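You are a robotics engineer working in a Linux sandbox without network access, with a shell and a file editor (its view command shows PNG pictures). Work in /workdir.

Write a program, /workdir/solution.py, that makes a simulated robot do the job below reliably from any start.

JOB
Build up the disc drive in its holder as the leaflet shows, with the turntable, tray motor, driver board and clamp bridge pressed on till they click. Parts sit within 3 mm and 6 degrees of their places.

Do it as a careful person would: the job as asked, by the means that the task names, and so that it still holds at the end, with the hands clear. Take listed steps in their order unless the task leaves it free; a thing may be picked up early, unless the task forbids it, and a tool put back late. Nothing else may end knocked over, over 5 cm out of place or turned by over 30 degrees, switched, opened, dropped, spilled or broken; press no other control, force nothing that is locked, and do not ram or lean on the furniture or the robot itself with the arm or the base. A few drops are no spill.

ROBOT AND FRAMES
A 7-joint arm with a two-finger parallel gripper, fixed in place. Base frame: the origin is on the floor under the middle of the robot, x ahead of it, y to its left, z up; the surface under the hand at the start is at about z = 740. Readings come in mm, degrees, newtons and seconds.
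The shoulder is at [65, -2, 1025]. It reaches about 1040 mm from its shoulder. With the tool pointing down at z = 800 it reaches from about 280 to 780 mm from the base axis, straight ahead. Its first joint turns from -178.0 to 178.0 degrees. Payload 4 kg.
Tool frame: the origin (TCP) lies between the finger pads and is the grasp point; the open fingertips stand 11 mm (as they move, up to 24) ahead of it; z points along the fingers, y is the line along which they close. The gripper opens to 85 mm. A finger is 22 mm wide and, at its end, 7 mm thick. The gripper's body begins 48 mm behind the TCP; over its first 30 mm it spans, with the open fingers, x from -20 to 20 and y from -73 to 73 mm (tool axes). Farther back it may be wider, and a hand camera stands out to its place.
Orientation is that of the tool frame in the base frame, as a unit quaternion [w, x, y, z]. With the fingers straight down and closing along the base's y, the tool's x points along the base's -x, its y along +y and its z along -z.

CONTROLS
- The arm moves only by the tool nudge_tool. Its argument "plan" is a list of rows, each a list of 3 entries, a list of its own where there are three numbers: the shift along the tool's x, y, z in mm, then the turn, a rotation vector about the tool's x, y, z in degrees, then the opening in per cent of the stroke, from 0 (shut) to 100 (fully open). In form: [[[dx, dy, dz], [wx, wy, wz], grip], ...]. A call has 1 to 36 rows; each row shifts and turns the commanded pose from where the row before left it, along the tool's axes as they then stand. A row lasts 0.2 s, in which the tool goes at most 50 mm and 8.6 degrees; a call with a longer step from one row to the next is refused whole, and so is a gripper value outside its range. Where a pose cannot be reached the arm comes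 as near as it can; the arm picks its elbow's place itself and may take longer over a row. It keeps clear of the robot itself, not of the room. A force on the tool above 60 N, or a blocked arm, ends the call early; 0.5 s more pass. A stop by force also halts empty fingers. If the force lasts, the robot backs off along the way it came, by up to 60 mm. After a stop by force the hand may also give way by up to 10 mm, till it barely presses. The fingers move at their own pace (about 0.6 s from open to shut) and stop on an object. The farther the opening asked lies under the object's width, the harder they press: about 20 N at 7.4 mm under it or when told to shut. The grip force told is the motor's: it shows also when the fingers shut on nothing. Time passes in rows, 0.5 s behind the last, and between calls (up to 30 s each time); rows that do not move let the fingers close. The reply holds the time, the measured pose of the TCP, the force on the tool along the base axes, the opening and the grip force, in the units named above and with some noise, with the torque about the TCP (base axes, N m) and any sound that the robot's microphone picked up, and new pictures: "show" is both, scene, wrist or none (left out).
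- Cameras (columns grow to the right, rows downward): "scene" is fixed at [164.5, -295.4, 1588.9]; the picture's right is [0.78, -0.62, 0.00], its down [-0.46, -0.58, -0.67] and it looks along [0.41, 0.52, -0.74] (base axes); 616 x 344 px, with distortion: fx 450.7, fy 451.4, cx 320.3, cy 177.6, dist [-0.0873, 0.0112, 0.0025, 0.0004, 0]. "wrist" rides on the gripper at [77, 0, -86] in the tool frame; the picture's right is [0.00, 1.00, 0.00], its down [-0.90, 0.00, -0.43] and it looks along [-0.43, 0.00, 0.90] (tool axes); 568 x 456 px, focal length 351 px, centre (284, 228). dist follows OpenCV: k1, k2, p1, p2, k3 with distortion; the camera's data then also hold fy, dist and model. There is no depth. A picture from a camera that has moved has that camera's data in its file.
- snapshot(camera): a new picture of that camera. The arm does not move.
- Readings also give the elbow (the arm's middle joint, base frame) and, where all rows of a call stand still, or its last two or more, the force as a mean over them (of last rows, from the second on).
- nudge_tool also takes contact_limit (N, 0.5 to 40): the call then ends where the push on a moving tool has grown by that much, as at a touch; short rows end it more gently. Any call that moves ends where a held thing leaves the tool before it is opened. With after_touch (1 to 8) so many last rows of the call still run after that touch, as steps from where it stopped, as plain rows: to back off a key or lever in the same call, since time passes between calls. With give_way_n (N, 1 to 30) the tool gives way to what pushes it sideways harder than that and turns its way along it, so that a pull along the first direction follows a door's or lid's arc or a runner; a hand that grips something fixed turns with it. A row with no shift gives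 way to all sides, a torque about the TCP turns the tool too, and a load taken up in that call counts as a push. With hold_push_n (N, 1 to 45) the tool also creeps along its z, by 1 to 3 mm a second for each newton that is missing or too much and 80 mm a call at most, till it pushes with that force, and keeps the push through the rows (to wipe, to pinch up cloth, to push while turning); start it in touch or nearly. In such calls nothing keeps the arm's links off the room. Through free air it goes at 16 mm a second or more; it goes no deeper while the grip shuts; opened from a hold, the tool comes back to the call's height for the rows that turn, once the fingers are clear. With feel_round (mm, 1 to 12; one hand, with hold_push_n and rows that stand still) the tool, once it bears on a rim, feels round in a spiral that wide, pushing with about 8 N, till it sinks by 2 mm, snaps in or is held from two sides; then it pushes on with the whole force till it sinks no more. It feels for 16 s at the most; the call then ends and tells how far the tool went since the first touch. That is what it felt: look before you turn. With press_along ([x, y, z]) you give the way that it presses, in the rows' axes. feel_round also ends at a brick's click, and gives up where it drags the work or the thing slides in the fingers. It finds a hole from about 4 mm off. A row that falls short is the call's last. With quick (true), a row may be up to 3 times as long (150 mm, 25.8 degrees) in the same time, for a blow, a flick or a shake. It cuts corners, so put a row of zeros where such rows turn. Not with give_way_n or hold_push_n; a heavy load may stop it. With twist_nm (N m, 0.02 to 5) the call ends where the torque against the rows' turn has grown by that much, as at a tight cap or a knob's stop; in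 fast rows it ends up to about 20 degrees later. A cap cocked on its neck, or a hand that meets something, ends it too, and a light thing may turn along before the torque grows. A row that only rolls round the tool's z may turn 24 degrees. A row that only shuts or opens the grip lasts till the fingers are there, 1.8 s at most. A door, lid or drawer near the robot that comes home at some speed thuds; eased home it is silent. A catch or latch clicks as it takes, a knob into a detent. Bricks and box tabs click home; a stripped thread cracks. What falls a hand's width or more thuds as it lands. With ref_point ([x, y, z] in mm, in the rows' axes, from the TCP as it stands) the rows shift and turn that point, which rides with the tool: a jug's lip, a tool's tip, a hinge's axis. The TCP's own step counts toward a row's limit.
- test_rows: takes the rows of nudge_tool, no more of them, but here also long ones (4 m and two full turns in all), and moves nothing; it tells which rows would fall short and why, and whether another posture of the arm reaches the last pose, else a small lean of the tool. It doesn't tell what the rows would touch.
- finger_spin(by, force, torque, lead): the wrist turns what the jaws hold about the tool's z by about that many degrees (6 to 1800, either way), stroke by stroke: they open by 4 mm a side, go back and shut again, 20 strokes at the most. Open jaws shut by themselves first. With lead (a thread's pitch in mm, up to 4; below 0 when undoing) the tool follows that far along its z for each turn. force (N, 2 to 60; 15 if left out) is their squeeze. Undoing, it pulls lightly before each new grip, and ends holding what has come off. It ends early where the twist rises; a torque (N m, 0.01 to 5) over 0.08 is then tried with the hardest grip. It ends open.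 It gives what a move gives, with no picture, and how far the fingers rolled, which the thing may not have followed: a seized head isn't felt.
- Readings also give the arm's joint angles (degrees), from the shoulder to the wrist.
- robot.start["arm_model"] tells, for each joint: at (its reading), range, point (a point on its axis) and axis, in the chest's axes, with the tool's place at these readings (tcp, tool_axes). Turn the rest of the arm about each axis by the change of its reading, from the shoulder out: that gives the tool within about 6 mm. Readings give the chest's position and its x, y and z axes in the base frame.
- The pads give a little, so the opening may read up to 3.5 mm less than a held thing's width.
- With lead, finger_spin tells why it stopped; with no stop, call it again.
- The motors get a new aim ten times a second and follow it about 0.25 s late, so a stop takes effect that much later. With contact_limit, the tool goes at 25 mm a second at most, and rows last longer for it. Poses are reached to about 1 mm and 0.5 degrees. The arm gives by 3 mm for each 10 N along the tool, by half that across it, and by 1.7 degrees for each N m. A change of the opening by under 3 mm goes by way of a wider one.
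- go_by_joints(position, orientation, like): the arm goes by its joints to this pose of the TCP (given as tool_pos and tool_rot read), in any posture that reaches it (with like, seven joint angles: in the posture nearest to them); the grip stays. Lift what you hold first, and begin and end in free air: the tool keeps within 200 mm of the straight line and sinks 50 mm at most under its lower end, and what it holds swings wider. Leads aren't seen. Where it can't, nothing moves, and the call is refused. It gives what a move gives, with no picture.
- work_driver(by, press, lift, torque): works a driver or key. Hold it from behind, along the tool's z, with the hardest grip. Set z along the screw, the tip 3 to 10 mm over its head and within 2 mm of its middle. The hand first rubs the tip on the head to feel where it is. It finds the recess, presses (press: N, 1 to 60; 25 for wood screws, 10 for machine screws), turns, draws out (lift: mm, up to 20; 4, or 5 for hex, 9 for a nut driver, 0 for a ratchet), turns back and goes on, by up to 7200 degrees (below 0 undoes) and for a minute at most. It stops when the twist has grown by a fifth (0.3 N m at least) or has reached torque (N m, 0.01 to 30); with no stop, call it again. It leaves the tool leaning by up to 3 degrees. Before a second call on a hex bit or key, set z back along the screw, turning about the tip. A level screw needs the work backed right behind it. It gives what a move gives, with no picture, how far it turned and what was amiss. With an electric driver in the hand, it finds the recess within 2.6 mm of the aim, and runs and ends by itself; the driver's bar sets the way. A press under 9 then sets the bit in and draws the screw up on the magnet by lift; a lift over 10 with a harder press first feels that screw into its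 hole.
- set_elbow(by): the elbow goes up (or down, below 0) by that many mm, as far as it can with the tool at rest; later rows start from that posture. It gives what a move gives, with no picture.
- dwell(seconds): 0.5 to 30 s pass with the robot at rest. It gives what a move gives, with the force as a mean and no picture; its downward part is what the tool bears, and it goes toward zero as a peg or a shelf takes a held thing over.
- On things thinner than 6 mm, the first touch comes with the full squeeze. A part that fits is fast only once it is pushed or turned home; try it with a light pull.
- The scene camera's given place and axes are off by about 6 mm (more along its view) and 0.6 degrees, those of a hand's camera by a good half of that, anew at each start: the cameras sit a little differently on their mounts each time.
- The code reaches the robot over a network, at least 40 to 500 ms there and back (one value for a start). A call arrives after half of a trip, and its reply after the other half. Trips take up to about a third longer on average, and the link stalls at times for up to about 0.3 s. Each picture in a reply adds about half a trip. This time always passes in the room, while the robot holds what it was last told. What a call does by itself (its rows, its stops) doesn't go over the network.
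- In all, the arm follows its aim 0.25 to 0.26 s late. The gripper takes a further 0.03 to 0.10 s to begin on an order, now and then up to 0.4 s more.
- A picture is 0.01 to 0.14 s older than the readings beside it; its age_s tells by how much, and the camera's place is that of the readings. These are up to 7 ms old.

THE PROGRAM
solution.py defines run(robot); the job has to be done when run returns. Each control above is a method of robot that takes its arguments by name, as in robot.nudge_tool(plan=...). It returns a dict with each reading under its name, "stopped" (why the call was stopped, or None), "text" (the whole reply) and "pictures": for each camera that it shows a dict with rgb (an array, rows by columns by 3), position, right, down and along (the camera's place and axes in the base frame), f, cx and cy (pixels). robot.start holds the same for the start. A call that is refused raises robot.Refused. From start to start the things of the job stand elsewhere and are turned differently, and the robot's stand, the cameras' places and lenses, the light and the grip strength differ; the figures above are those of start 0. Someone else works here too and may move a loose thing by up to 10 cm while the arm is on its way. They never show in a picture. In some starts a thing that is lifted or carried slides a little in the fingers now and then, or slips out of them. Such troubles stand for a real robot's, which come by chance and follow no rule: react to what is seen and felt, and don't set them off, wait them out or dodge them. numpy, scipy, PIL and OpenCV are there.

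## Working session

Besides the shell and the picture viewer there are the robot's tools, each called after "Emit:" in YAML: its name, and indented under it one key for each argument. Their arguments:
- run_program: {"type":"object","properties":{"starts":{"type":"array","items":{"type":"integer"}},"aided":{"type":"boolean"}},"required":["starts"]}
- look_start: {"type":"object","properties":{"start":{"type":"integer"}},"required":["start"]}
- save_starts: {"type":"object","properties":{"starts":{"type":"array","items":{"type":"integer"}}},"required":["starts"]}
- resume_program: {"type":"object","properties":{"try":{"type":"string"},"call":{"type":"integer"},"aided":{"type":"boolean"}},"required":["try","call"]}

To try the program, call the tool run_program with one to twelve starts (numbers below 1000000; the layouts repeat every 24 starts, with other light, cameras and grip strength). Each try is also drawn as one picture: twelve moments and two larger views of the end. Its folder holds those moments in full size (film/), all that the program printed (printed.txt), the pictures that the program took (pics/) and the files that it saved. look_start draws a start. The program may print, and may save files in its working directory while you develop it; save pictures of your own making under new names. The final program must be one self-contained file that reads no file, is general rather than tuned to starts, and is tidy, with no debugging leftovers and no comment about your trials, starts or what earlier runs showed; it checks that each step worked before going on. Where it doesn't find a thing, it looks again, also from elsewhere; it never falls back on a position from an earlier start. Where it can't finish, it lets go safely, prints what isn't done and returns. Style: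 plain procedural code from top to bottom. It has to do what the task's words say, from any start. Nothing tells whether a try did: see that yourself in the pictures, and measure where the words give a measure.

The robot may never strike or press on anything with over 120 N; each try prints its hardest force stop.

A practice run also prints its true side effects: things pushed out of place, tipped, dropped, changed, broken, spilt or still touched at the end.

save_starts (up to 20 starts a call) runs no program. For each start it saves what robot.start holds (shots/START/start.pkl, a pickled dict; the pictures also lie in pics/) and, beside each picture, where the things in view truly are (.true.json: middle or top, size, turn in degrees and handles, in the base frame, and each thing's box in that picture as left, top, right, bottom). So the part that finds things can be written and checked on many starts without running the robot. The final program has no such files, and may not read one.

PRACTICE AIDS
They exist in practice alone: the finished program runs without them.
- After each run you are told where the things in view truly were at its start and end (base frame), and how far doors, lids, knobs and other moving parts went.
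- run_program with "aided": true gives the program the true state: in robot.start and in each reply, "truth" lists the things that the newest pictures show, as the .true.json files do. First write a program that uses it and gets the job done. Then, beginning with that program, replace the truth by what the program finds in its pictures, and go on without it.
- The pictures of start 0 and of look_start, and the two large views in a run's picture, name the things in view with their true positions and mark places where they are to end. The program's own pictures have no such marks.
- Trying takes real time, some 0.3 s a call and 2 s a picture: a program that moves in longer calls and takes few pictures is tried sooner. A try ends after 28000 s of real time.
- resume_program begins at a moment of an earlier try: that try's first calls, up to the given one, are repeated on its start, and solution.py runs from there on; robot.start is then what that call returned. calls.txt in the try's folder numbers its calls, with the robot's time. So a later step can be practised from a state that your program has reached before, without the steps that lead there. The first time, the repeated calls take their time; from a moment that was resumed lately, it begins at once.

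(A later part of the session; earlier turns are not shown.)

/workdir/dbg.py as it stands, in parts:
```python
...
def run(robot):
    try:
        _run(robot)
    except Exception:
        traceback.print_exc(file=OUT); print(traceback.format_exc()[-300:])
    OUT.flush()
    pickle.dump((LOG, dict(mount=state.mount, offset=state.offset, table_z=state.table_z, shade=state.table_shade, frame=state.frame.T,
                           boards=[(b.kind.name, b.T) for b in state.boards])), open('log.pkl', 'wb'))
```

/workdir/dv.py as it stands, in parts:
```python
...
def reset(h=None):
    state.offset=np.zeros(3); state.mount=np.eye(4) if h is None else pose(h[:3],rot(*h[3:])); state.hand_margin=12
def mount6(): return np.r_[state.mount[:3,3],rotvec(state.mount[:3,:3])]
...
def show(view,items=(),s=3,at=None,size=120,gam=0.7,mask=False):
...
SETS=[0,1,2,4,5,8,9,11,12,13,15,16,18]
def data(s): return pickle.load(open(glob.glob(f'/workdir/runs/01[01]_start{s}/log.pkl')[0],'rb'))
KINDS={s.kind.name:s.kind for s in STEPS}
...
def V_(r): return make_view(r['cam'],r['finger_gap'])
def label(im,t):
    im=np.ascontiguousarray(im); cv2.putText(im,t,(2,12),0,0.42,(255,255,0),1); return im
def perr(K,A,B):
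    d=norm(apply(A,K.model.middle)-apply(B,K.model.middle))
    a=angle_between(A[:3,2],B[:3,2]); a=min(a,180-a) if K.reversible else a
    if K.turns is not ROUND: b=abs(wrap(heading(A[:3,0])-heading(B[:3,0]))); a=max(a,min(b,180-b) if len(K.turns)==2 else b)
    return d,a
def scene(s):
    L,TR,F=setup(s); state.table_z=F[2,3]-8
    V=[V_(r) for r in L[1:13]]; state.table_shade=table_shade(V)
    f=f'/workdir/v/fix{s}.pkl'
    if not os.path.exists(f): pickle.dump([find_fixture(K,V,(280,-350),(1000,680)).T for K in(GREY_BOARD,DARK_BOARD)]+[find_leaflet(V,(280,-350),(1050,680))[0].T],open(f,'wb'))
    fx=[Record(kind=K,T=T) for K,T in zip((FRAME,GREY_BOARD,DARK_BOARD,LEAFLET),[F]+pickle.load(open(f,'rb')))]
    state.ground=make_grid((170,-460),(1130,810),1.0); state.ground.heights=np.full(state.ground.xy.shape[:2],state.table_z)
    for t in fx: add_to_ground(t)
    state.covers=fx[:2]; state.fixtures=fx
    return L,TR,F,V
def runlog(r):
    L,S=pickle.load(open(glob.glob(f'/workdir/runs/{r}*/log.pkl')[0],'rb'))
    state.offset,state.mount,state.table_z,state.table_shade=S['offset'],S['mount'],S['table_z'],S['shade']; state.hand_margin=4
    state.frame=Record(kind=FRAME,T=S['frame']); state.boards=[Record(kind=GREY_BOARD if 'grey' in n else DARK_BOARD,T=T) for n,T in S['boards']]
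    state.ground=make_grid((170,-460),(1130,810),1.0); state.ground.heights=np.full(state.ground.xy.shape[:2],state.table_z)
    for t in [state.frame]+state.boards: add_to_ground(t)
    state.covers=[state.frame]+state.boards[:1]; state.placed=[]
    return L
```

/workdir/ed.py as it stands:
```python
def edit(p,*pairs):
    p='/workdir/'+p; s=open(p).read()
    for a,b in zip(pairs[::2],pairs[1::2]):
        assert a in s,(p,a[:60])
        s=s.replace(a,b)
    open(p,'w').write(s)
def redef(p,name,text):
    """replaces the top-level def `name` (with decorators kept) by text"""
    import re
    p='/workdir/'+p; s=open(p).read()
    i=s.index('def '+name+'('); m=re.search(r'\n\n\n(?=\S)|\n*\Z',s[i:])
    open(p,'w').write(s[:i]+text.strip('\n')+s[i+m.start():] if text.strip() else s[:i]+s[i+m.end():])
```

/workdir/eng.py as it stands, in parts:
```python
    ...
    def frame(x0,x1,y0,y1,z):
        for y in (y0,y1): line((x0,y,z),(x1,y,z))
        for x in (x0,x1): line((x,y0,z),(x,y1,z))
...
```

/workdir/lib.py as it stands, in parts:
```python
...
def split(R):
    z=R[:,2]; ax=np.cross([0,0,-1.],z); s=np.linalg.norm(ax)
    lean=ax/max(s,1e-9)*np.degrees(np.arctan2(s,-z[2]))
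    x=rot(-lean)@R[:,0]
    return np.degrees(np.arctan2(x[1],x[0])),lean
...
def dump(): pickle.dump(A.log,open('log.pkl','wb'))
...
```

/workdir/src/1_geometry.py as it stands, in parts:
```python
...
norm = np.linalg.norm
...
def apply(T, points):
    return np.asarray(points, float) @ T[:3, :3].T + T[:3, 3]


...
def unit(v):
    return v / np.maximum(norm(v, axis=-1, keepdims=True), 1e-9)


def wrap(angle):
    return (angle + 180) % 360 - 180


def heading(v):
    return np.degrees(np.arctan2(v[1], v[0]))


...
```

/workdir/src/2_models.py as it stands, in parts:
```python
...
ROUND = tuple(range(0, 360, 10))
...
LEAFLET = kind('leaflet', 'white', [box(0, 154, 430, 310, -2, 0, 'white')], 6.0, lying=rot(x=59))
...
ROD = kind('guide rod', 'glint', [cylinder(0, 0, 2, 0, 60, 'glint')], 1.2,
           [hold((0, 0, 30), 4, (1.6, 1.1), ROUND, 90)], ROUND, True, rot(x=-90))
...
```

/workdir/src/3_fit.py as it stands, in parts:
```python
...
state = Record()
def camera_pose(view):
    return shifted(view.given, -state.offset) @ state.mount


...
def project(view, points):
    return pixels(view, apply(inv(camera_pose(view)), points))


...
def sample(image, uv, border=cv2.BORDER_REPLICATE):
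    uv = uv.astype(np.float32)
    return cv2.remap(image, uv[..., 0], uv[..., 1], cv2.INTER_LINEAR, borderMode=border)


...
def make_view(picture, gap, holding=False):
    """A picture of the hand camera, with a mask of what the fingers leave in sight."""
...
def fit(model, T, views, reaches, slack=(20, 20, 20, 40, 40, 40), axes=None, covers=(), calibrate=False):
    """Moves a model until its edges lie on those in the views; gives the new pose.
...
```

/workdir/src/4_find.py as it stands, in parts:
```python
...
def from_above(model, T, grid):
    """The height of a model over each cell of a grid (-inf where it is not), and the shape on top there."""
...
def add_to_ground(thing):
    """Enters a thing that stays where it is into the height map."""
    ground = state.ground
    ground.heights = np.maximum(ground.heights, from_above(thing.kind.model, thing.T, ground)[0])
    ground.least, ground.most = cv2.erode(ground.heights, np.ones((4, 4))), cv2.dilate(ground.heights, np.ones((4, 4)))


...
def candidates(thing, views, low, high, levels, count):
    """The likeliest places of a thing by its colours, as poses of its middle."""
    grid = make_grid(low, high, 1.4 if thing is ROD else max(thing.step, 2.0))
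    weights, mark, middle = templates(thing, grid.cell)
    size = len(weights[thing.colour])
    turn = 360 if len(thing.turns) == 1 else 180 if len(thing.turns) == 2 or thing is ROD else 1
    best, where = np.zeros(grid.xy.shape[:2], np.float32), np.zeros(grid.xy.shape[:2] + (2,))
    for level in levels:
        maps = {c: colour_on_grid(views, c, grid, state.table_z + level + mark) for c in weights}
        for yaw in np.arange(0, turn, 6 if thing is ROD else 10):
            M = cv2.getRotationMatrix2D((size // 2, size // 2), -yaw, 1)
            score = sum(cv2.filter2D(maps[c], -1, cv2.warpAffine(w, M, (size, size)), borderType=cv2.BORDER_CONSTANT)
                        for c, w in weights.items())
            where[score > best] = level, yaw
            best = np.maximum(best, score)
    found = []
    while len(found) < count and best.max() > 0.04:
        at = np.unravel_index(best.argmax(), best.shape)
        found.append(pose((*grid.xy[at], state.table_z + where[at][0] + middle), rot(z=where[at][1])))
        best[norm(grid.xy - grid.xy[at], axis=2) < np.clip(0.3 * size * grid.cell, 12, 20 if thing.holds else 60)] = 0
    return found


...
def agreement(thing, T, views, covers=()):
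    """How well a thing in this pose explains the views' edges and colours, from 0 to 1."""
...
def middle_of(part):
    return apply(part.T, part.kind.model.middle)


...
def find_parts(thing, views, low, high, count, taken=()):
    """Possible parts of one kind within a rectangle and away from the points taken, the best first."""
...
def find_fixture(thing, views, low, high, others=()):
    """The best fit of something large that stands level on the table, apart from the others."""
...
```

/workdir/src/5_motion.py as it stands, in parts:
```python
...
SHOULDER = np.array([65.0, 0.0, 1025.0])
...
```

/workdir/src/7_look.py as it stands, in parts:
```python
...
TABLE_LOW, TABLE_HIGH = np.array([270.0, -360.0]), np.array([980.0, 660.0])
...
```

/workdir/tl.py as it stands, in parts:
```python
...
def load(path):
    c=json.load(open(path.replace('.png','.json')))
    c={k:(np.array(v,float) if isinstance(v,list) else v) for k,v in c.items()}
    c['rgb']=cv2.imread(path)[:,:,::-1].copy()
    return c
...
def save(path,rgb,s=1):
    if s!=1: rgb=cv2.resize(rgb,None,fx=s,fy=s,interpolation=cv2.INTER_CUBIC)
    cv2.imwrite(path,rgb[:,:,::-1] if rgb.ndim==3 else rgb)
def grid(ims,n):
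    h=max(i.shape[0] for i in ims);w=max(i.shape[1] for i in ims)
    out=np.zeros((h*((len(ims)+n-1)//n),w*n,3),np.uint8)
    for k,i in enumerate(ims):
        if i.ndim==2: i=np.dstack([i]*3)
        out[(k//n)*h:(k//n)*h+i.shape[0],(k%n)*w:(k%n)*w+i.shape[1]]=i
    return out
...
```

View /workdir/runs/014_start12/film.png

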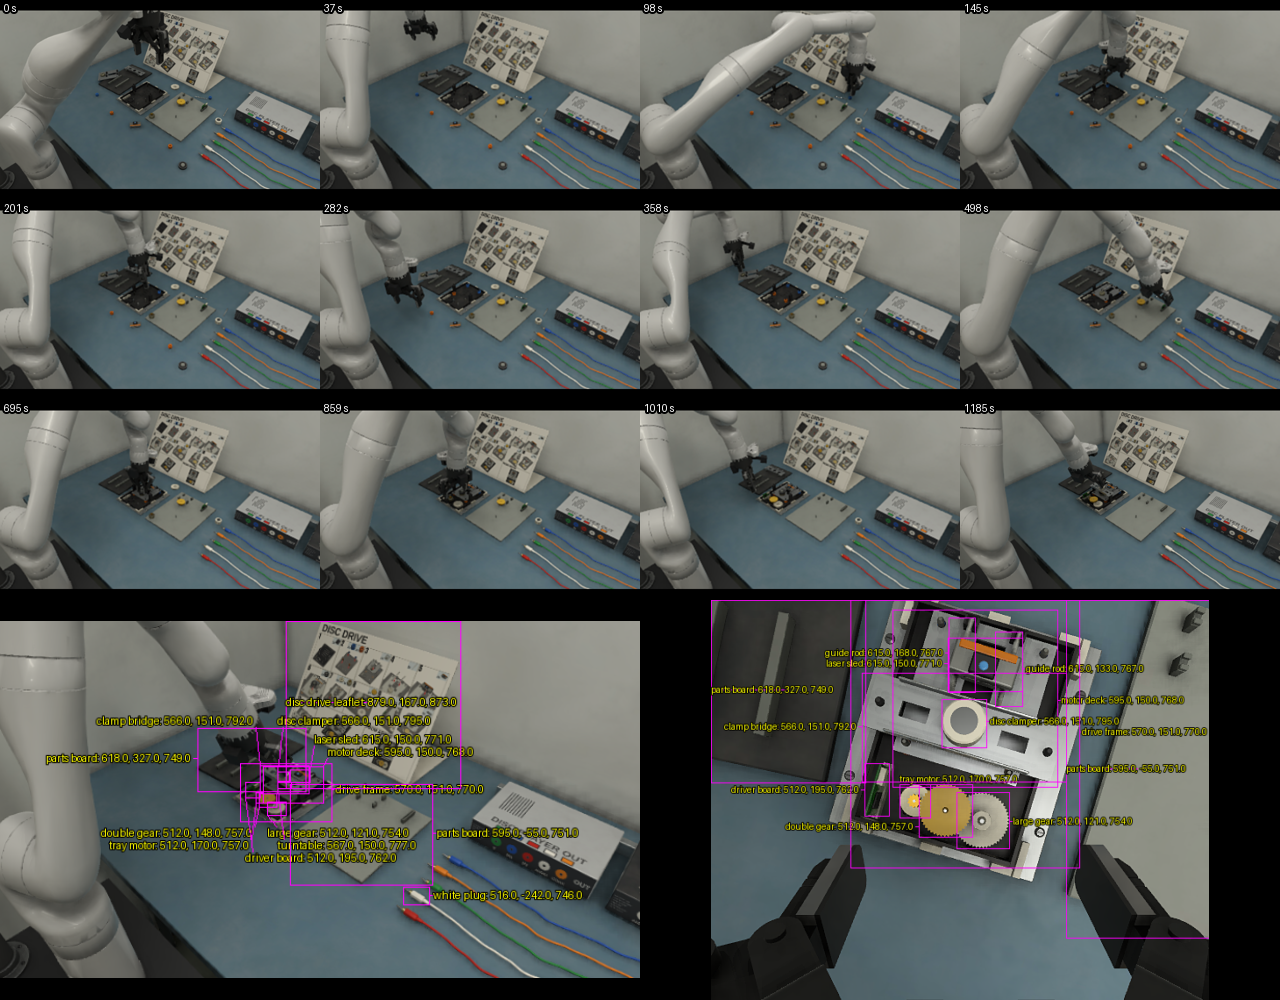

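```bash
cd /workdir; grep -v -e checkpoint -e 'before grip' -e ' down ' -e ' shut ' runs/014_start17/say.txt | cut -c1-150; ls -l --time-style=full-iso runs/014_start12/ck* runs/014_start12/log.pkl runs/014_start12/solution.py runs/014_start12/film.png | awk '{print $5,$7,$9}' | sort -k2; ls runs/014_start12/pics | wc -l
```

```text
7:17/1    >> out of reach, approached as far as the arm can: row 1
29:69/11    >> out of reach, approached as far as the arm can: row 1
29:69/20 frame [569.6  250.03 747.6 ] -89.98 2
32:87/24 blue damper 0.75 [634.69 117.82 753.06] cost 3.50 14.60 6 (10.00 [  2.78 -15.76   0.  ]) (0.03 [ -0.05 -15.95   0.  ])
48:109/24 in hand 14.50 (0.61 148) (0.64 148) [ 0.22 -0.09  0.  ] [-0.    0.03 -0.  ]
55:117/24 lowered False [-0.15  0.26  0.14] [-0.7 -0.1  0.2]
56:120/24 pushed 5 [0.75 0.66 0.04] [-2.4 -1.4  5.5]
65:141/28 blue damper 0.74 [737.2  343.35 745.06] cost 3.50 14.60 6 (20.00 [  5.47 -15.04   0.  ]) (0.03 [ -0.05 -15.95   0.  ])
81:163/29 in hand 14.80 (0.56 151) (0.61 148) [0.14 0.16 0.  ] [-0.01  0.04 -0.  ]
88:170/29 lowered False [ 0.55  0.1  16.85] [-0.4  1.  -1.5]
89:173/29 pushed 5 [ 0.75 -0.3  10.55] [-5.4  0.9  2.8]
90:175/29 pushed 5 [ 0.65 -0.3   9.35] [-4.4  1.3  1.3]
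99:196/33 orange damper 0.72 [724.02 192.39 745.06] cost 3.27 14.60 6 (10.00 [ 1.39 -7.88  0.  ]) (70.02 [ 7.46 -2.69  0.  ])
113:218/33 in hand 14.80 (0.43 151) (0.69 151) [-0.43  0.61  0.  ] [ 0.02 -0.05 -0.  ]
120:226/33 lowered False [-0.49 -0.34 -0.84] [1.6 1.6 0.7]
121:229/33 pushed 5 [-0.39 -0.24 -0.94] [-0.7  0.1  3.5]
130:252/37 orange damper 0.76 [512.75 -14.05 753.06] cost 1.38 14.60 6 (0.00 [ 0.  0. -0.]) (-49.98 [-0.06  0.05  0.  ])
146:275/37 in hand 15.00 (0.37 154) (0.59 154) [-0.49  0.78 -0.01] [ 0.01 -0.07 -0.01]
153:284/37 lowered False [ 0.09 -0.1  -0.85] [0.1 0.5 0.3]
154:287/37 pushed 5 [ 0.19 -0.1  -0.95] [-0.5 -0.9  3.3]
163:322/72 motor deck 0.72 [367.7  458.99 763.55] cost 0.54 26 6 (5.52 [  2.1  -18.62   0.  ]) (-89.98 [-0.06  0.05  0.  ])
172:349/72 MISHAP the motor deck is not between the fingers
174:354/72    >> out of reach, approached as far as the arm can: row 1
181:383/86    >> out of reach, approached as far as the arm can: row 1
199:424/109 motor deck 0.65 [358.01 444.69 761.36] cost 0.72 26 6 (31.51 [  6.88 -13.12   0.  ]) (-89.98 [-0.06  0.05  0.  ])
215:457/110 in hand 25.70 (0.59 478) (0.63 478) [-0.08  0.    0.19] [-0.04  0.15 -0.05]
222:465/110 lowered False [0.29 0.56 0.37] [-0.5  0.2  1.2]
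223:467/110 pushed 5 [0.19 0.56 0.37] [ 0.6 -0.1  5.3]
232:498/129 guide rod 0.40 [401.98 -23.14 741.5 ] cost 0.18 4 6 (-67.23 [-0. -0.  0.]) (0.02 [-0.    0.05  0.  ])
247:528/129 in hand 4.00 (0.25 102) (0.38 112) [ 0.31 -0.42  0.01] [-0.    0.02  0.28]
254:535/129 lowered False [-0.25  0.35 -0.25] [-0.4  0.2  1.2]
255:538/129 pushed 5 [ 0.15  0.45 -0.25] [-0.5  0.5  4.7]
264:568/150 guide rod 0.31 [786.28 328.15 761.22] cost 86.32 4 3 (77.54 [  4.51 -51.13   0.  ]) (0.02 [-0.    0.05  0.  ])
273:590/151 MISHAP the guide rod is not between the fingers
275:595/151    >> out of reach, approached as far as the arm can: row 1
278:617/172 guide rod 0.25 [ 606.08 -101.82  741.5 ] cost 14.20 4 3 (-82.97 [-0. -0.  0.]) (0.02 [-0.    0.05  0.  ])
294:648/172 in hand 4.10 (0.29 112) (0.45 113) [-0.24  0.29  0.  ] [-0.    0.07 -0.49]
301:655/172 lowered False [ 0.53  0.13 -0.18] [-0.5 -1.6  2. ]
302:658/172 pushed 5 [ 0.73  0.43 -0.38] [-0.6 -1.8  5.4]
311:693/197 laser sled 0.58 [796.74 -63.29 747.06] cost 1.14 21.60 6 (29.36 [ 3.92 -6.97  0.  ]) (90.02 [ 7.94  0.05 -0.  ])
327:722/197 in hand 21.90 (0.48 292) (0.51 293) [0.13 0.09 0.  ] [-0.09 -0.    0.53]
334:730/197 lowered False [-0.81  1.2   1.05] [-1.4 -0.6 -0.7]
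335:733/197 pushed 5 [-0.51  1.3   0.95] [-2.6 -0.7  4.3]
344:759/203 turntable 0.70 [512.99 -80.48 745.45] cost 0.11 29.20 6 (-60.00 [-0.  0.  0.]) (20.02 [-0.06  0.05  0.  ])
360:783/203 in hand 28.90 (0.42 233) (0.59 233) [-0.33  0.39 -0.01] [ 0.04  0.02 -0.  ]
367:790/203    >> heard: snap
367:790/203 lowered False [-0.93  0.01  0.1 ] [-0.3 -0.7  0.2]
368:793/203 pushed 6 [-0.53  0.01  0.  ] [-1.8 -1.3  4.6]
369:796/203 pushed 10 [0.07 0.21 0.  ] [-2.  -2.3  9.9]
370:798/203 pushed 16 [0.37 0.21 0.  ] [-3.7 -1.  15.8]
371:801/203 pushed 24 [ 0.47  0.31 -0.1 ] [-7.3 -2.8 25. ]
372:803/203 pushed 32 [ 0.77  0.71 -1.5 ] [-9.7 -4.9 33.3]
374:807/203    >> heard: pop
381:826/207 large gear 0.84 [432.83 119.78 745.51] cost 0.41 13.60 6 (20.00 [-0.  0.  0.]) (10.02 [-0.06  0.05  0.  ])
397:847/207 in hand 13.10 (0.48 189) (0.47 189) [-0.01  0.   -0.01] [-0.   -0.01 -0.  ]
404:855/207 lowered False [-0.59 -0.01  0.23] [ 0.2 -0.8  1. ]
405:858/207 pushed 5 [-0.19  0.09  0.13] [ 0.3 -1.3  3.8]
414:885/225 tray motor 0.49 [434.95 291.18 749.15] cost 3.80 23.80 6 (30.00 [-0.  0.  0.]) (90.02 [-0.06  0.05  0.  ])
430:915/225 in hand 23.60 (0.53 172) (0.59 172) [-0.16  0.25  0.  ] [ 0.01 -0.05 -0.  ]
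437:922/225 lowered False [0.38 0.4  1.57] [-0.1  0.2  0.1]
438:925/225 pushed 6 [0.58 0.4  1.37] [-1.7 -1.   5.8]
439:927/225 pushed 10 [0.68 0.4  1.27] [-0.6 -1.7  9.3]
440:930/225 pushed 16 [0.88 0.4  1.27] [-3.1 -2.8 17.1]
441:932/225 pushed 24 [0.78 0.2  1.17] [-4.7 -3.6 22.9]
442:935/225 pushed 32 [0.78 0.2  1.07] [-6.6 -5.2 31.5]
451:960/229 double gear 0.79 [590.63  86.93 757.16] cost 0.61 34 6 (-70.00 [ 0. -0.  0.]) (90.02 [-0.06  0.05  0.  ])
467:987/229 in hand 34.70 (0.31 147) (0.53 147) [-0.65 -0.07 -0.02] [ 0.02 -0.05  0.  ]
474:995/230 lowered False [ 0.33  0.2  -0.34] [0.1 0.2 1. ]
475:998/230 pushed 5 [ 0.43  0.2  -0.44] [ 0.4 -1.2  3.1]
484:1036/256 driver board 0.57 [679.72 -12.33 761.6 ] cost 0.31 36 6 (89.09 [ 0.  0. -0.]) (90.02 [-0.06  0.05  0.  ])
500:1069/256 in hand 36.10 (0.35 163) (0.68 163) [-0.61  0.3   0.01] [ 0.2  -0.26 -0.73]
507:1077/256    >> heard: snap
507:1077/256 lowered False [ 0.4  -0.58  0.17] [ 0.5 -0.1  0. ]
508:1079/256 pushed 6 [ 0.5  -0.48  0.07] [-1.5 -0.2  6.6]
509:1082/256 pushed 10 [ 0.7  -0.28  0.07] [-0.8 -2.2  9.3]
510:1085/256 pushed 16 [ 0.7  -0.28  0.07] [-2.8 -3.5 16.5]
511:1087/256 pushed 24 [ 0.8  -0.08 -0.13] [-5.4 -4.1 24.5]
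512:1090/256 pushed 32 [ 0.8  -0.08 -0.23] [-6.9 -4.8 32.6]
521:1122/279 clamp bridge 0.59 [543.77 460.87 761.76] cost 0.63 34 6 (102.78 [ 0.85 -3.05  0.  ]) (90.02 [-0.06  0.05  0.  ])
535:1152/280 in hand 34.10 (0.60 470) (0.65 470) [-0.32 -0.03  0.04] [ 0.32 -0.12 -0.1 ]
542:1160/280    >> heard: snap
542:1160/280 lowered False [0.48 0.34 0.35] [-1.7 -2.2  0. ]
543:1163/280 pushed 6 [0.28 0.24 0.25] [-4.6 -3.2  6.8]
544:1165/280 pushed 10 [0.28 0.34 0.25] [-5.2 -4.  10.4]
545:1168/280 pushed 16 [0.28 0.34 0.15] [-7.6 -5.4 15.4]
546:1170/280 pushed 24 [ 0.38  0.34 -0.05] [-10.5  -5.7  24.5]
547:1173/280 pushed 32 [ 0.48  0.34 -0.15] [-11.6  -7.9  32.4]
556:1206/295 disc clamper 0.67 [556.48 134.91 757.16] cost 0.68 26 6 (10.00 [-0. -0.  0.]) (0.02 [-0.06  0.05  0.  ])
572:1229/295 in hand 25.80 (0.55 296) (0.62 296) [-0.2  -0.14  0.01] [ 0.04  0.07 -0.  ]
579:1236/295 lowered False [ 0.73  0.3  -0.01] [0.7 0.7 0.7]
580:1239/295 pushed 5 [ 0.73  0.3  -0.01] [-0.6  0.7  4.6]
1398437 00:00:00.000000000 runs/014_start12/film.png
66374 18:19:40.819339985 runs/014_start12/solution.py
21084995 18:21:05.248533061 runs/014_start12/ck_28.pkl
21099263 18:22:22.412536295 runs/014_start12/ck_60.pkl
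21113745 18:23:34.424539314 runs/014_start12/ck_93.pkl
21128963 18:24:50.704542511 runs/014_start12/ck_127.pkl
21143670 18:26:05.116545629 runs/014_start12/ck_160.pkl
21158428 18:27:28.100549107 runs/014_start12/ck_193.pkl
21173103 18:29:01.248553011 runs/014_start12/ck_227.pkl
21187756 18:30:32.744556846 runs/014_start12/ck_260.pkl
21202417 18:32:31.184561810 runs/014_start12/ck_293.pkl
21219077 18:34:40.656567237 runs/014_start12/ck_330.pkl
21232797 18:35:48.772570092 runs/014_start12/ck_362.pkl
21248784 18:37:52.136575262 runs/014_start12/ck_398.pkl
21263421 18:39:05.176578323 runs/014_start12/ck_431.pkl
21279035 18:41:19.760583964 runs/014_start12/ck_466.pkl
21295574 18:44:09.800591091 runs/014_start12/ck_503.pkl
172886170 18:45:56.232595552 runs/014_start12/log.pkl
482
```

```bash
cd /workdir; export OMP_NUM_THREADS=1 OPENBLAS_NUM_THREADS=1; cat > t9.py <<'E'
from dv import *
ims=[]
for run in sys.argv[1].split(','):
  L=runlog(run)
  for i,r in enumerate(L):
    if r.get('kind')==sys.argv[2] and r['tag'] in sys.argv[3].split(',') and 'cam' in r:
        K=KINDS[r['kind']]; v=make_view(r['cam'],r['finger_gap'],'grip' in r)
        T=r['tool']@r['grip'] if 'grip' in r else r['T']
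        size=float(sys.argv[4]) if len(sys.argv)>4 else 120
        ims.append(label(show(v,[(K.model,T)],s=300/size,at=apply(T,K.model.middle),size=size,gam=0.55),'%d %s'%(r['call'],r['tag'])))
save('v/a.png',grid(ims,5))
E
python t9.py 014_start12,014_start17 'tray motor' lowered,pushed,seat; python - <<'E'
from dv import *
for run in ('014_start12','014_start17'):
  L=runlog(run)
  for a,b in zip(L,L[1:]):
    if b['tag']=='released': print(a['kind'],a['force'],b['tool'][:3,3]-a['tool'][:3,3]) if a['force'][2]>10 else 0
E
```

```text
turntable [-8.7, -1.5, 32.7] [-1.2  0.2 11.7]
tray motor [-6.7, -3.0, 31.5] [-0.9 -0.6 14.2]
driver board [-6.1, -0.5, 31.1] [-0.8 -3.2 13.3]
clamp bridge [-7.6, -2.5, 25.5] [ 0.5 -1.2 15.1]
turntable [-9.6, -4.0, 33.2] [-0.9 -1.  11.4]
tray motor [-6.4, -5.4, 30.7] [-0.7 -0.2 13. ]
driver board [-6.8, -4.9, 32.7] [-0.5 -0.5 11.9]
clamp bridge [-11.0, -7.6, 32.1] [ 0.4 -0.1 12.2]
```

View /workdir/v/a.png

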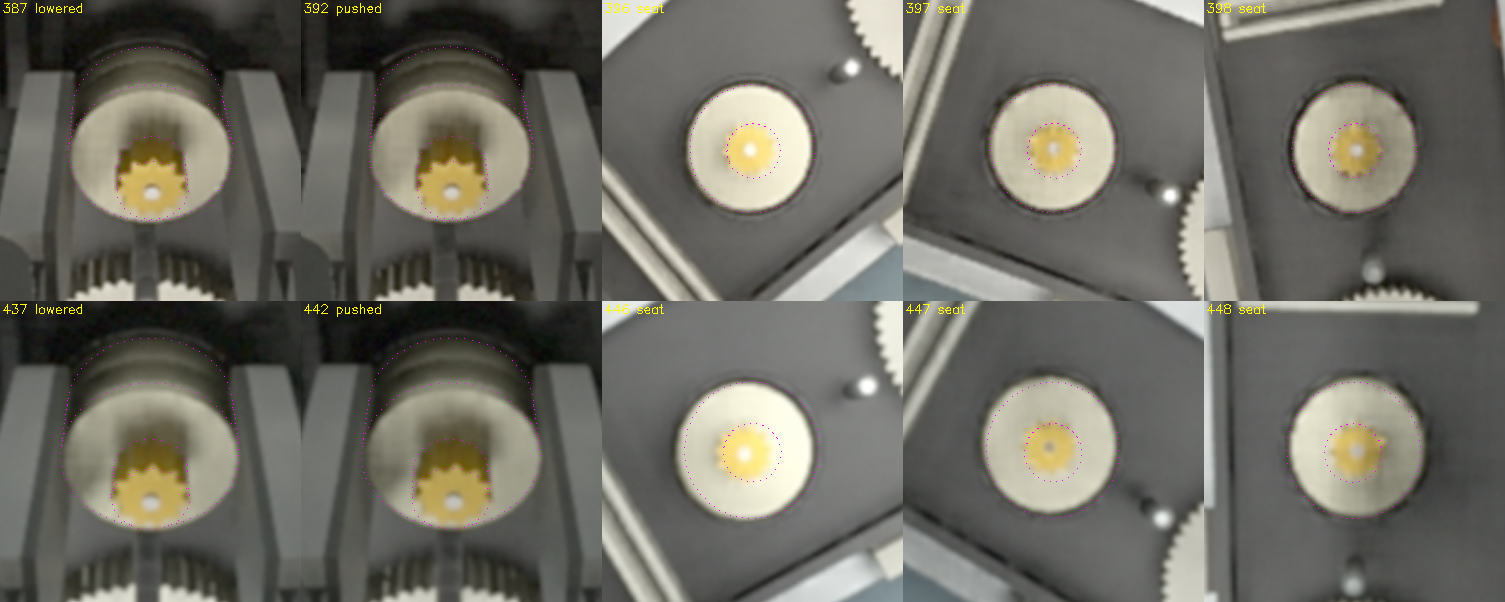

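```bash
cd /workdir; export OMP_NUM_THREADS=1 OPENBLAS_NUM_THREADS=1; grep -A5 '^163:' runs/014_start17/say.txt | cut -c1-150; python t9.py 014_start17 turntable pushed,seat 150; mv v/a.png v/b.png;  python t9.py 014_start17 'motor deck' before,shut 300; python - <<'E'
import cv2,numpy as np
from tl import grid
a,b=cv2.imread('v/a.png'),cv2.imread('v/b.png'); cv2.imwrite('v/a.png',grid([b,a],1))
E
grep -B1 -A1 -e ' down ' runs/014_start17/say.txt | grep -e down -e before | awk '{printf "%s ",$0; if(NR%2==0) print ""}' | cut -c1-120
```

```text
163:322/72 motor deck 0.72 [367.7  458.99 763.55] cost 0.54 26 6 (5.52 [  2.1  -18.62   0.  ]) (-89.98 [-0.06  0.05  0.  ])
164:340/72 before grip 0.64
171:348/72 down False [-0.63 -1.13 -6.74]
172:349/72 shut 4.10 33.70 [-1.4, -0.5, 5.1]
172:349/72 MISHAP the motor deck is not between the fingers
174:354/72    >> out of reach, approached as far as the arm can: row 1
33:91/24 before grip 0.51 45:103/24 down True [ 0.91 -0.19 -0.91] 
66:145/29 before grip 0.44 78:157/29 down True [ 0.1  -0.03  0.49] 
100:200/33 before grip 0.47 110:211/33 down True [ 0.05  0.66 -0.32] 
131:256/37 before grip 0.42 143:269/37 down True [-0.05 -0.15 -0.31] 
164:340/72 before grip 0.64 171:348/72 down False [-0.63 -1.13 -6.74] 
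200:436/110 before grip 0.58 212:449/110 down True [ 0.21 -0.05  0.75] 
233:509/129 before grip 0.17 244:520/129 down True [ 0.08 -0.04 -0.16] 
265:580/150 before grip 0.20 272:588/151 down False [ 2.87 -0.53 -2.78] 
279:628/172 before grip 0.21 291:640/172 down True [ 0.18  0.08 -0.36] 
312:703/197 before grip 0.22 324:715/197 down True [-0.18  0.56  0.1 ] 
345:763/203 before grip 0.52 357:776/203 down True [0.39 0.62 0.95] 
382:829/207 before grip 0.53 394:842/207 down True [-0.28 -0.42  0.16] 
415:896/225 before grip 0.26 427:908/225 down True [-0.15  0.28  0.53] 
452:965/229 before grip 0.59 464:978/229 down True [-0.18  0.43 -0.06] 
485:1050/256 before grip 0.31 497:1062/256 down True [-0.54 -0.23 -0.23] 
522:1136/279 before grip 0.65 532:1147/279 down True [ 0.13 -0.19  0.13] 
557:1211/295 before grip 0.46 569:1224/295 down True [-0.32 -0.29 -0.38] 
```

View /workdir/v/a.png

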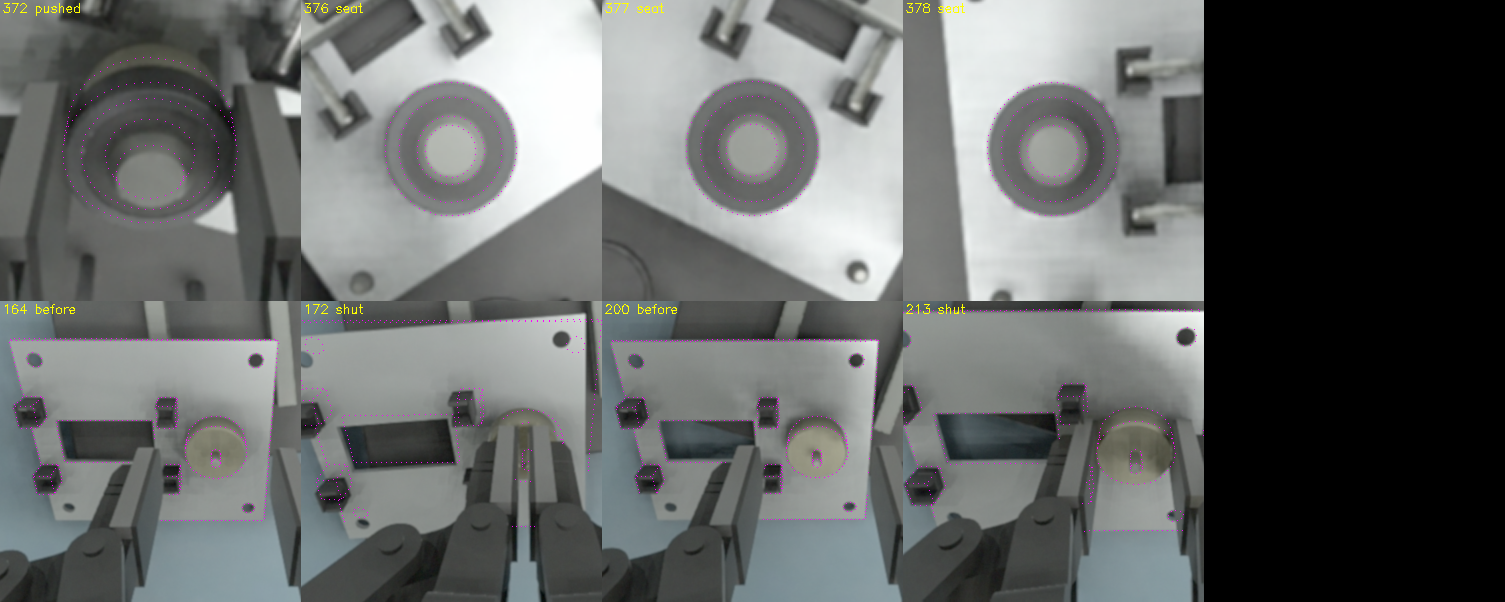

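```bash
cd /workdir; export OMP_NUM_THREADS=1 OPENBLAS_NUM_THREADS=1; python - <<'E'
from dv import *
for run in ('014_start12','014_start17'):
  L=runlog(run)
  for i,r in enumerate(L):
    if r['tag']=='released':
        K=KINDS[L[i+1]['kind']]; T=L[i+1]['T']; o=[]
        for W in ([V_(r),V_(L[i+1])],[V_(q) for q in L[i:i+4]]):
            F=fit(K.model,T,W,(5,4,3,2,1.5),(2,2,2,4,4,4),covers=state.covers); p=Record(kind=K,T=F)
            o.append('%.2f %s %4.1f'%(agreement(K,F,W,state.covers),((middle_of(p)-apply(T,K.model.middle))@state.frame.T[:3,:3]).round(1),perr(K,F,T)[1]))
        print('%-14s'%K.name,' | '.join(o)); state.covers.append(Record(kind=K,T=T))
seen={}
for f in glob.glob('shots/*/pics/*.true.json'):
    s=int(f.split('/')[1])%24; d=json.load(open(f))
    for t in d if isinstance(d,list) else d['things']: seen[s,t['name'],tuple(np.round(np.array(t['centre'])/10))]=t
for s in SETS:
    for t in data(s)[1]: seen[s,t['name'],tuple(np.round(np.array(t['centre'])/10))]=t
print(sorted({k[0] for k in seen}))
for (s,n,_),t in sorted(seen.items()):
    c=np.array(t['centre'])-SHOULDER
    if n in KINDS and np.hypot(*c[:2])>715: print(s,n,t['centre'],'r %.0f'%np.hypot(*c[:2]),'yaw-az %.0f'%wrap(t['yaw']-heading(c)) if KINDS[n].turns is not ROUND or 'rod' in n else '',t['tilt'] or '',end='; ')
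E
```

```text
blue damper    0.53 [-0.4  0.1  0.4]  3.1 | 0.56 [-0.6  0.3  0.7]  1.7
blue damper    0.51 [ 0.7 -0.   0.6]  1.5 | 0.56 [ 0.7 -0.2  0.4]  1.9
orange damper  0.54 [-0.7  0.3  1. ]  1.7 | 0.57 [-0.8  0.3  1.1]  1.8
orange damper  0.60 [0.5 0.7 0.2]  1.2 | 0.57 [0.3 0.8 0.3]  2.8
motor deck     0.69 [ 0.1 -0.  -0.2]  0.3 | 0.68 [ 0.3 -0.1  0.1]  0.5
guide rod      0.19 [0.1 0.3 0.6]  0.5 | 0.23 [ 0.4 -0.  -1.1]  1.5
guide rod      0.28 [-0.   0.   0.6]  0.3 | 0.31 [-0.  -0.1 -0.4]  1.3
laser sled     0.61 [-0.3  1.1  1.1]  4.6 | 0.65 [0.1 1.2 0.6]  5.2
turntable      0.40 [0.4 1.2 0.7]  0.3 | 0.46 [0.5 0.8 0.1]  0.4
large gear     0.63 [-0.7 -0.3  0.7]  1.2 | 0.66 [-0.7 -0.5  0.5]  1.0
tray motor     0.37 [-0.1  0.   0.3]  0.7 | 0.42 [-0.1 -0.   0.1]  0.9
double gear    0.64 [-0.5  0.4  0.4]  0.6 | 0.62 [-0.4  0.3  0.3]  0.9
driver board   0.63 [-0.1 -0.   0.2]  2.0 | 0.57 [ 0.1 -0.2  0.2]  1.5
clamp bridge   0.38 [-0.3 -0.5  0.3]  0.7 | 0.35 [-0.3 -0.4  0.4]  1.4
disc clamper   0.47 [-0.4  0.3  0.6]  0.5 | 0.50 [-0.4  0.4  0.7]  0.4
blue damper    0.53 [-0.3 -0.   0.8]  2.8 | 0.62 [-0.8  0.3  1.8]  2.7
blue damper    0.58 [0.3 0.3 1.7]  7.1 | 0.62 [0.3 0.9 3. ]  1.6
orange damper  0.50 [ 0.2 -0.7  0.2]  3.3 | 0.50 [ 0.2 -0.8  0.3]  4.8
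orange damper  0.48 [ 1.  -0.1  1.1]  3.6 | 0.55 [ 1.  -0.1  1.4]  3.3
motor deck     0.66 [-0.3  0.1  0.6]  0.2 | 0.72 [-0.3  0.   0.7]  0.2
guide rod      0.17 [-0.6 -0.1  0.4]  0.1 | 0.21 [-0.6 -0.4 -1.4]  1.3
guide rod      0.27 [-0.2  0.5  0.9]  0.6 | 0.27 [-0.2  0.6  2.4]  0.8
laser sled     0.47 [-0.1 -0.1 -1.1]  3.0 | 0.58 [-1.1 -0.1  0.6]  4.0
turntable      0.42 [ 0.1  0.1 -0.1]  0.6 | 0.53 [0.1 0.3 0.2]  0.4
large gear     0.61 [-0.6 -0.1  0.8]  1.5 | 0.67 [-0.5 -0.2  0.8]  1.3
tray motor     0.32 [-0.4  0.4  1.3]  2.0 | 0.36 [-0.5  0.4  1.4]  2.0
double gear    0.59 [-0.8 -0.   0.4]  1.8 | 0.61 [-0.7  0.   0.3]  1.9
driver board   0.60 [-0.3 -0.1  0.2]  2.1 | 0.56 [-0.3 -0.1  0.1]  2.3
clamp bridge   0.39 [-0.2 -0.1 -0. ]  0.2 | 0.33 [-0.2  0.1 -0.1]  1.1
disc clamper   0.48 [-0.4  0.6  0.2]  0.5 | 0.50 [-0.4  0.8  0.3]  0.3
[0, 1, 2, 3, 4, 5, 6, 7, 8, 9, 10, 11, 12, 13, 14, 15, 16, 17, 18, 19]
0 clamp bridge [678.0, 492.0, 762.0] r 786 yaw-az -129 ; 0 motor deck [568.0, 535.0, 765.0] r 734 yaw-az 43 13; 0 turntable [737.0, 305.0, 746.0] r 738  ; 1 clamp bridge [667.0, 476.0, 762.0] r 767 yaw-az -156 ; 1 driver board [780.0, 38.0, 762.0] r 716 yaw-az -93 1; 1 laser sled [875.0, 57.0, 748.0] r 812 yaw-az 78 ; 1 orange damper [884.0, -4.0, 745.0] r 819  ; 3 blue damper [789.0, -30.0, 745.0] r 725  ; 4 clamp bridge [745.0, 514.0, 762.0] r 852 yaw-az -128 ; 4 guide rod [783.0, 426.0, 747.0] r 835 yaw-az 163 11; 4 large gear [776.0, 347.0, 746.0] r 791  ; 4 laser sled [805.0, -13.0, 748.0] r 740 yaw-az 51 ; 5 blue damper [781.0, -95.0, 745.0] r 722  ; 5 clamp bridge [630.0, 500.0, 762.0] r 754 yaw-az -120 ; 5 turntable [785.0, 7.0, 746.0] r 720  ; 6 clamp bridge [616.0, 456.0, 762.0] r 715 yaw-az -140 ; 6 orange damper [864.0, 39.0, 745.0] r 800  ; 7 blue damper [789.0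, -78.0, 745.0] r 728  ; 7 clamp bridge [693.0, 347.0, 762.0] r 717 yaw-az -120 ; 9 double gear [845.0, -178.0, 749.0] r 800  ; 9 orange damper [755.0, 194.0, 745.0] r 717  ; 10 clamp bridge [688.0, 455.0, 762.0] r 771 yaw-az -141 ; 11 large gear [843.0, 36.0, 746.0] r 779  ; 11 orange damper [787.0, -141.0, 745.0] r 736  ; 11 orange damper [791.0, 181.0, 745.0] r 748  ; 13 blue damper [838.0, 115.0, 747.0] r 782  90; 13 clamp bridge [754.0, 442.0, 762.0] r 819 yaw-az -114 ; 13 driver board [803.0, -47.0, 762.0] r 739 yaw-az -87 1; 13 large gear [788.0, 289.0, 746.0] r 779  ; 14 clamp bridge [641.0, 452.0, 762.0] r 732 yaw-az -114 ; 15 double gear [766.0, -202.0, 749.0] r 730  ; 15 large gear [838.0, -183.0, 746.0] r 794  ; 16 blue damper [788.0, 76.0, 745.0] r 727  ; 16 clamp bridge [656.0, 478.0, 762.0] r 760 yaw-az -130 ; 16 disc clamper [753.0, 198.0, 749.0] r 716  ; 16 large gear [820.0, 9.0, 746.0] r 755  ; 16 turntable [759.0, 347.0, 746.0] r 776  ; 17 blue damper [737.0, 344.0, 745.0] r 755  ; 17 laser sled [797.0, -63.0, 748.0] r 735 yaw-az -146 ; 18 clamp bridge [687.0, 360.0, 762.0] r 719 yaw-az -127 ; 18 orange damper [788.0, -175.0, 745.0] r 744  ; 
```

```bash
cd /workdir; export OMP_NUM_THREADS=1 OPENBLAS_NUM_THREADS=1; rm v/fix11.pkl; python - <<'E'
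from ed import *
edit('dv.py',"pickle.dump([find_fixture(K,V,(280,-350),(1000,680)).T for","pickle.dump([find_fixture(K,V,(280,-350),(1000,680),[Record(T=F)]).T for",
"    state.covers=fx[:2];","    state.leaflet=fx[3:]; state.boards=fx[1:3]; state.placed=[]; state.frame=fx[0]; state.covers=fx[:2];")
edit('src/4_find.py','''    found = []
    while len(found) < count and best.max() > 0.04:''','''    for leaflet in state.leaflet:
        best[cv2.dilate(np.uint8(from_above(LEAFLET.model, leaflet.T, grid)[0] > 0), np.ones((13, 13))) > 0] = 0
    found = []
    while len(found) < count and best.max() > 0.04:''')
edit('dv.py',"state.hand_margin=12","state.hand_margin=12; state.leaflet=[]","state.covers=[state.frame]+state.boards[:1];","state.leaflet=[Record(kind=LEAFLET,T=T) for T in S.get('leaflet',[])]; [add_to_ground(t) for t in state.leaflet]; state.covers=[state.frame]+state.boards[:1];")
edit('dbg.py',"frame=state.frame.T,","frame=state.frame.T, leaflet=[l.T for l in state.leaflet],")
E
cat > t10.py <<'E'
from dv import *
RES=pickle.load(open('v/seed.pkl','rb')); out=[]
for s in map(int,sys.argv[1:]):
    L,TR,F,V=scene(s); tr=[np.array(t['centre']) for t in TR if t['name']=='guide rod']
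    P=find_parts(ROD,V,TABLE_LOW,TABLE_HIGH,8); o=''
    for p in P[:5]:
        ok=min(norm(middle_of(p)-c) for c in tr)<8; o+=' %s%.2f'%('T' if ok else 'f',p.score); out.append((s,None,p.T,ok,p.score))
    o+=' | close:'
    for i in range(19,len(L)-1,2):
        c=np.array(L[i]['tag']['centre'],float)
        if L[i]['tag']['name']!='guide rod' and i%3: continue
        W=[V_(L[i]),V_(L[i+1])]
        for p in find_parts(ROD,W,c[:2]-130,c[:2]+130,4):
            ok=min(norm(middle_of(p)-c) for c in tr)<8
            if p.score>0.1: o+=' %s%.2f'%('T' if ok else 'f',p.score); out.append((s,i,p.T,ok,p.score))
    print(s,o,flush=True)
pickle.dump(out,open('v/rods%s.pkl'%sys.argv[1],'wb'))
E
(python t10.py 0 1 2 4 5 8 > v/o1.txt 2>&1 & python t10.py 9 11 12 13 15 16 18 > v/o2.txt 2>&1; wait); cat v/o1.txt v/o2.txt
```

```text
0  T0.50 f0.31 f0.27 f0.23 f0.22 | close: f0.15 f0.11 f0.11 f0.11 f0.14 f0.12 T0.52 f0.13 f0.23 f0.19 f0.17 f0.15 T0.14
1  T0.49 f0.31 f0.16 f0.15 T0.15 | close: f0.13 T0.36 T0.34 f0.34 f0.15 f0.13 f0.17 f0.16 f0.28 f0.28 f0.12 f0.11
2  T0.31 f0.29 f0.26 f0.23 f0.20 | close: f0.46 f0.36 f0.35 f0.16 T0.29 f0.14 f0.13 T0.30 f0.18 f0.12 f0.11 f0.15 f0.14 f0.14 f0.12 f0.18 f0.14 f0.14
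4  f0.47 T0.46 T0.45 f0.23 f0.20 | close: T0.37 f0.14 f0.13 f0.13 f0.12 f0.11 f0.27 f0.25 f0.17 f0.16 T0.37 f0.17 f0.11 f0.11 T0.39 f0.16 f0.11
5  T0.43 T0.39 f0.29 f0.20 f0.19 | close: T0.21 f0.21 T0.36 f0.17 f0.13 T0.40 f0.13 T0.44 f0.23 f0.24 f0.20 f0.18 f0.15
8  T0.48 T0.44 f0.28 f0.25 f0.25 | close: f0.27 f0.22 f0.14 f0.12 T0.40 f0.26 f0.15 f0.14 T0.48 f0.26 f0.19 f0.19 f0.19 f0.15 T0.41 f0.14 f0.12 f0.10 T0.37 f0.18 f0.16 f0.15
9  T0.43 T0.38 f0.34 f0.32 f0.31 | close: f0.20 f0.15 T0.49 f0.14 T0.27 f0.14 f0.12 f0.23 f0.20 f0.18 f0.15 f0.14 f0.14 f0.19 f0.18 f0.11
11  T0.53 f0.45 f0.33 f0.32 f0.28 | close: T0.38 f0.16 f0.10 T0.56 f0.24 f0.16 T0.39 T0.39 f0.17 T0.42 f0.11 f0.35 f0.23 f0.20 f0.18 f0.23 f0.14 f0.14 f0.11
12  T0.47 T0.43 f0.29 f0.27 f0.27 | close: f0.13 f0.11 T0.36 f0.19 f0.16 f0.12 T0.50 T0.32 f0.19 T0.38 T0.33 T0.24 f0.20 T0.33 f0.19 f0.11 f0.10 T0.25 f0.15 f0.11 f0.26 f0.25 f0.24 f0.12
13  T0.53 T0.31 f0.29 f0.20 f0.18 | close: T0.38 f0.23 T0.53 f0.19 f0.17 T0.39 f0.23 f0.14 f0.11 f0.40 T0.38 f0.25 T0.37 f0.17 f0.11 f0.12 f0.21 f0.18 f0.14
15  T0.62 T0.41 f0.27 f0.22 f0.21 | close: T0.64 f0.18 f0.17 f0.15 T0.52 f0.23 f0.23 T0.37 f0.11 T0.37 f0.10 f0.13 f0.12 T0.23 f0.14
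16  f0.45 T0.40 f0.22 f0.21 f0.20 | close: f0.25 f0.21 f0.19 f0.15 T0.33 f0.19 f0.17 f0.13 f0.12 f0.12 f0.11 f0.19 f0.13 T0.37 f0.30 f0.27 f0.17 f0.15 f0.11
18  f0.27 f0.27 f0.24 f0.23 f0.18 | close: T0.29 T0.27 f0.17 f0.14 T0.12 T0.30 f0.16 f0.14 f0.21 f0.13 f0.11 f0.23 f0.16 f0.15 f0.11 f0.24 f0.20 f0.20 f0.10
```

```bash
cd /workdir; export OMP_NUM_THREADS=1 OPENBLAS_NUM_THREADS=1; cat > t11.py <<'E'
from dv import *
R=pickle.load(open('v/rods0.pkl','rb'))+pickle.load(open('v/rods9.pkl','rb'))
def strip(v,T):
    eye=camera_pose(v)[:3,3]; m=apply(T,[0,0,30]); side=unit(np.cross(T[:3,2],eye-m))
    a,b=np.meshgrid(np.arange(-50,50,0.5),np.arange(-11,11,0.5))
    im=sample(v.image,project(v,m+a[...,None]*T[:3,2]+b[...,None]*side))
    return np.uint8(255*(im/255)**0.7)
ims={True:[],False:[]}
for s in SETS:
    L,TR,F,V=scene(s)
    for q,i,T,ok,sc in R:
        if q==s and i is not None and (ok and L[i]['tag']['name']=='guide rod' or not ok and sc>0.245):
            ims[ok].append(label(np.vstack([strip(V_(L[k]),T) for k in (i,i+1)]),'%d %.2f'%(s,sc)))
save('v/a.png',np.vstack([grid(ims[True],7),np.full((10,1400,3),255,np.uint8),grid(ims[False],7)]))
E
python t11.py
```

```text
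(no output)
```

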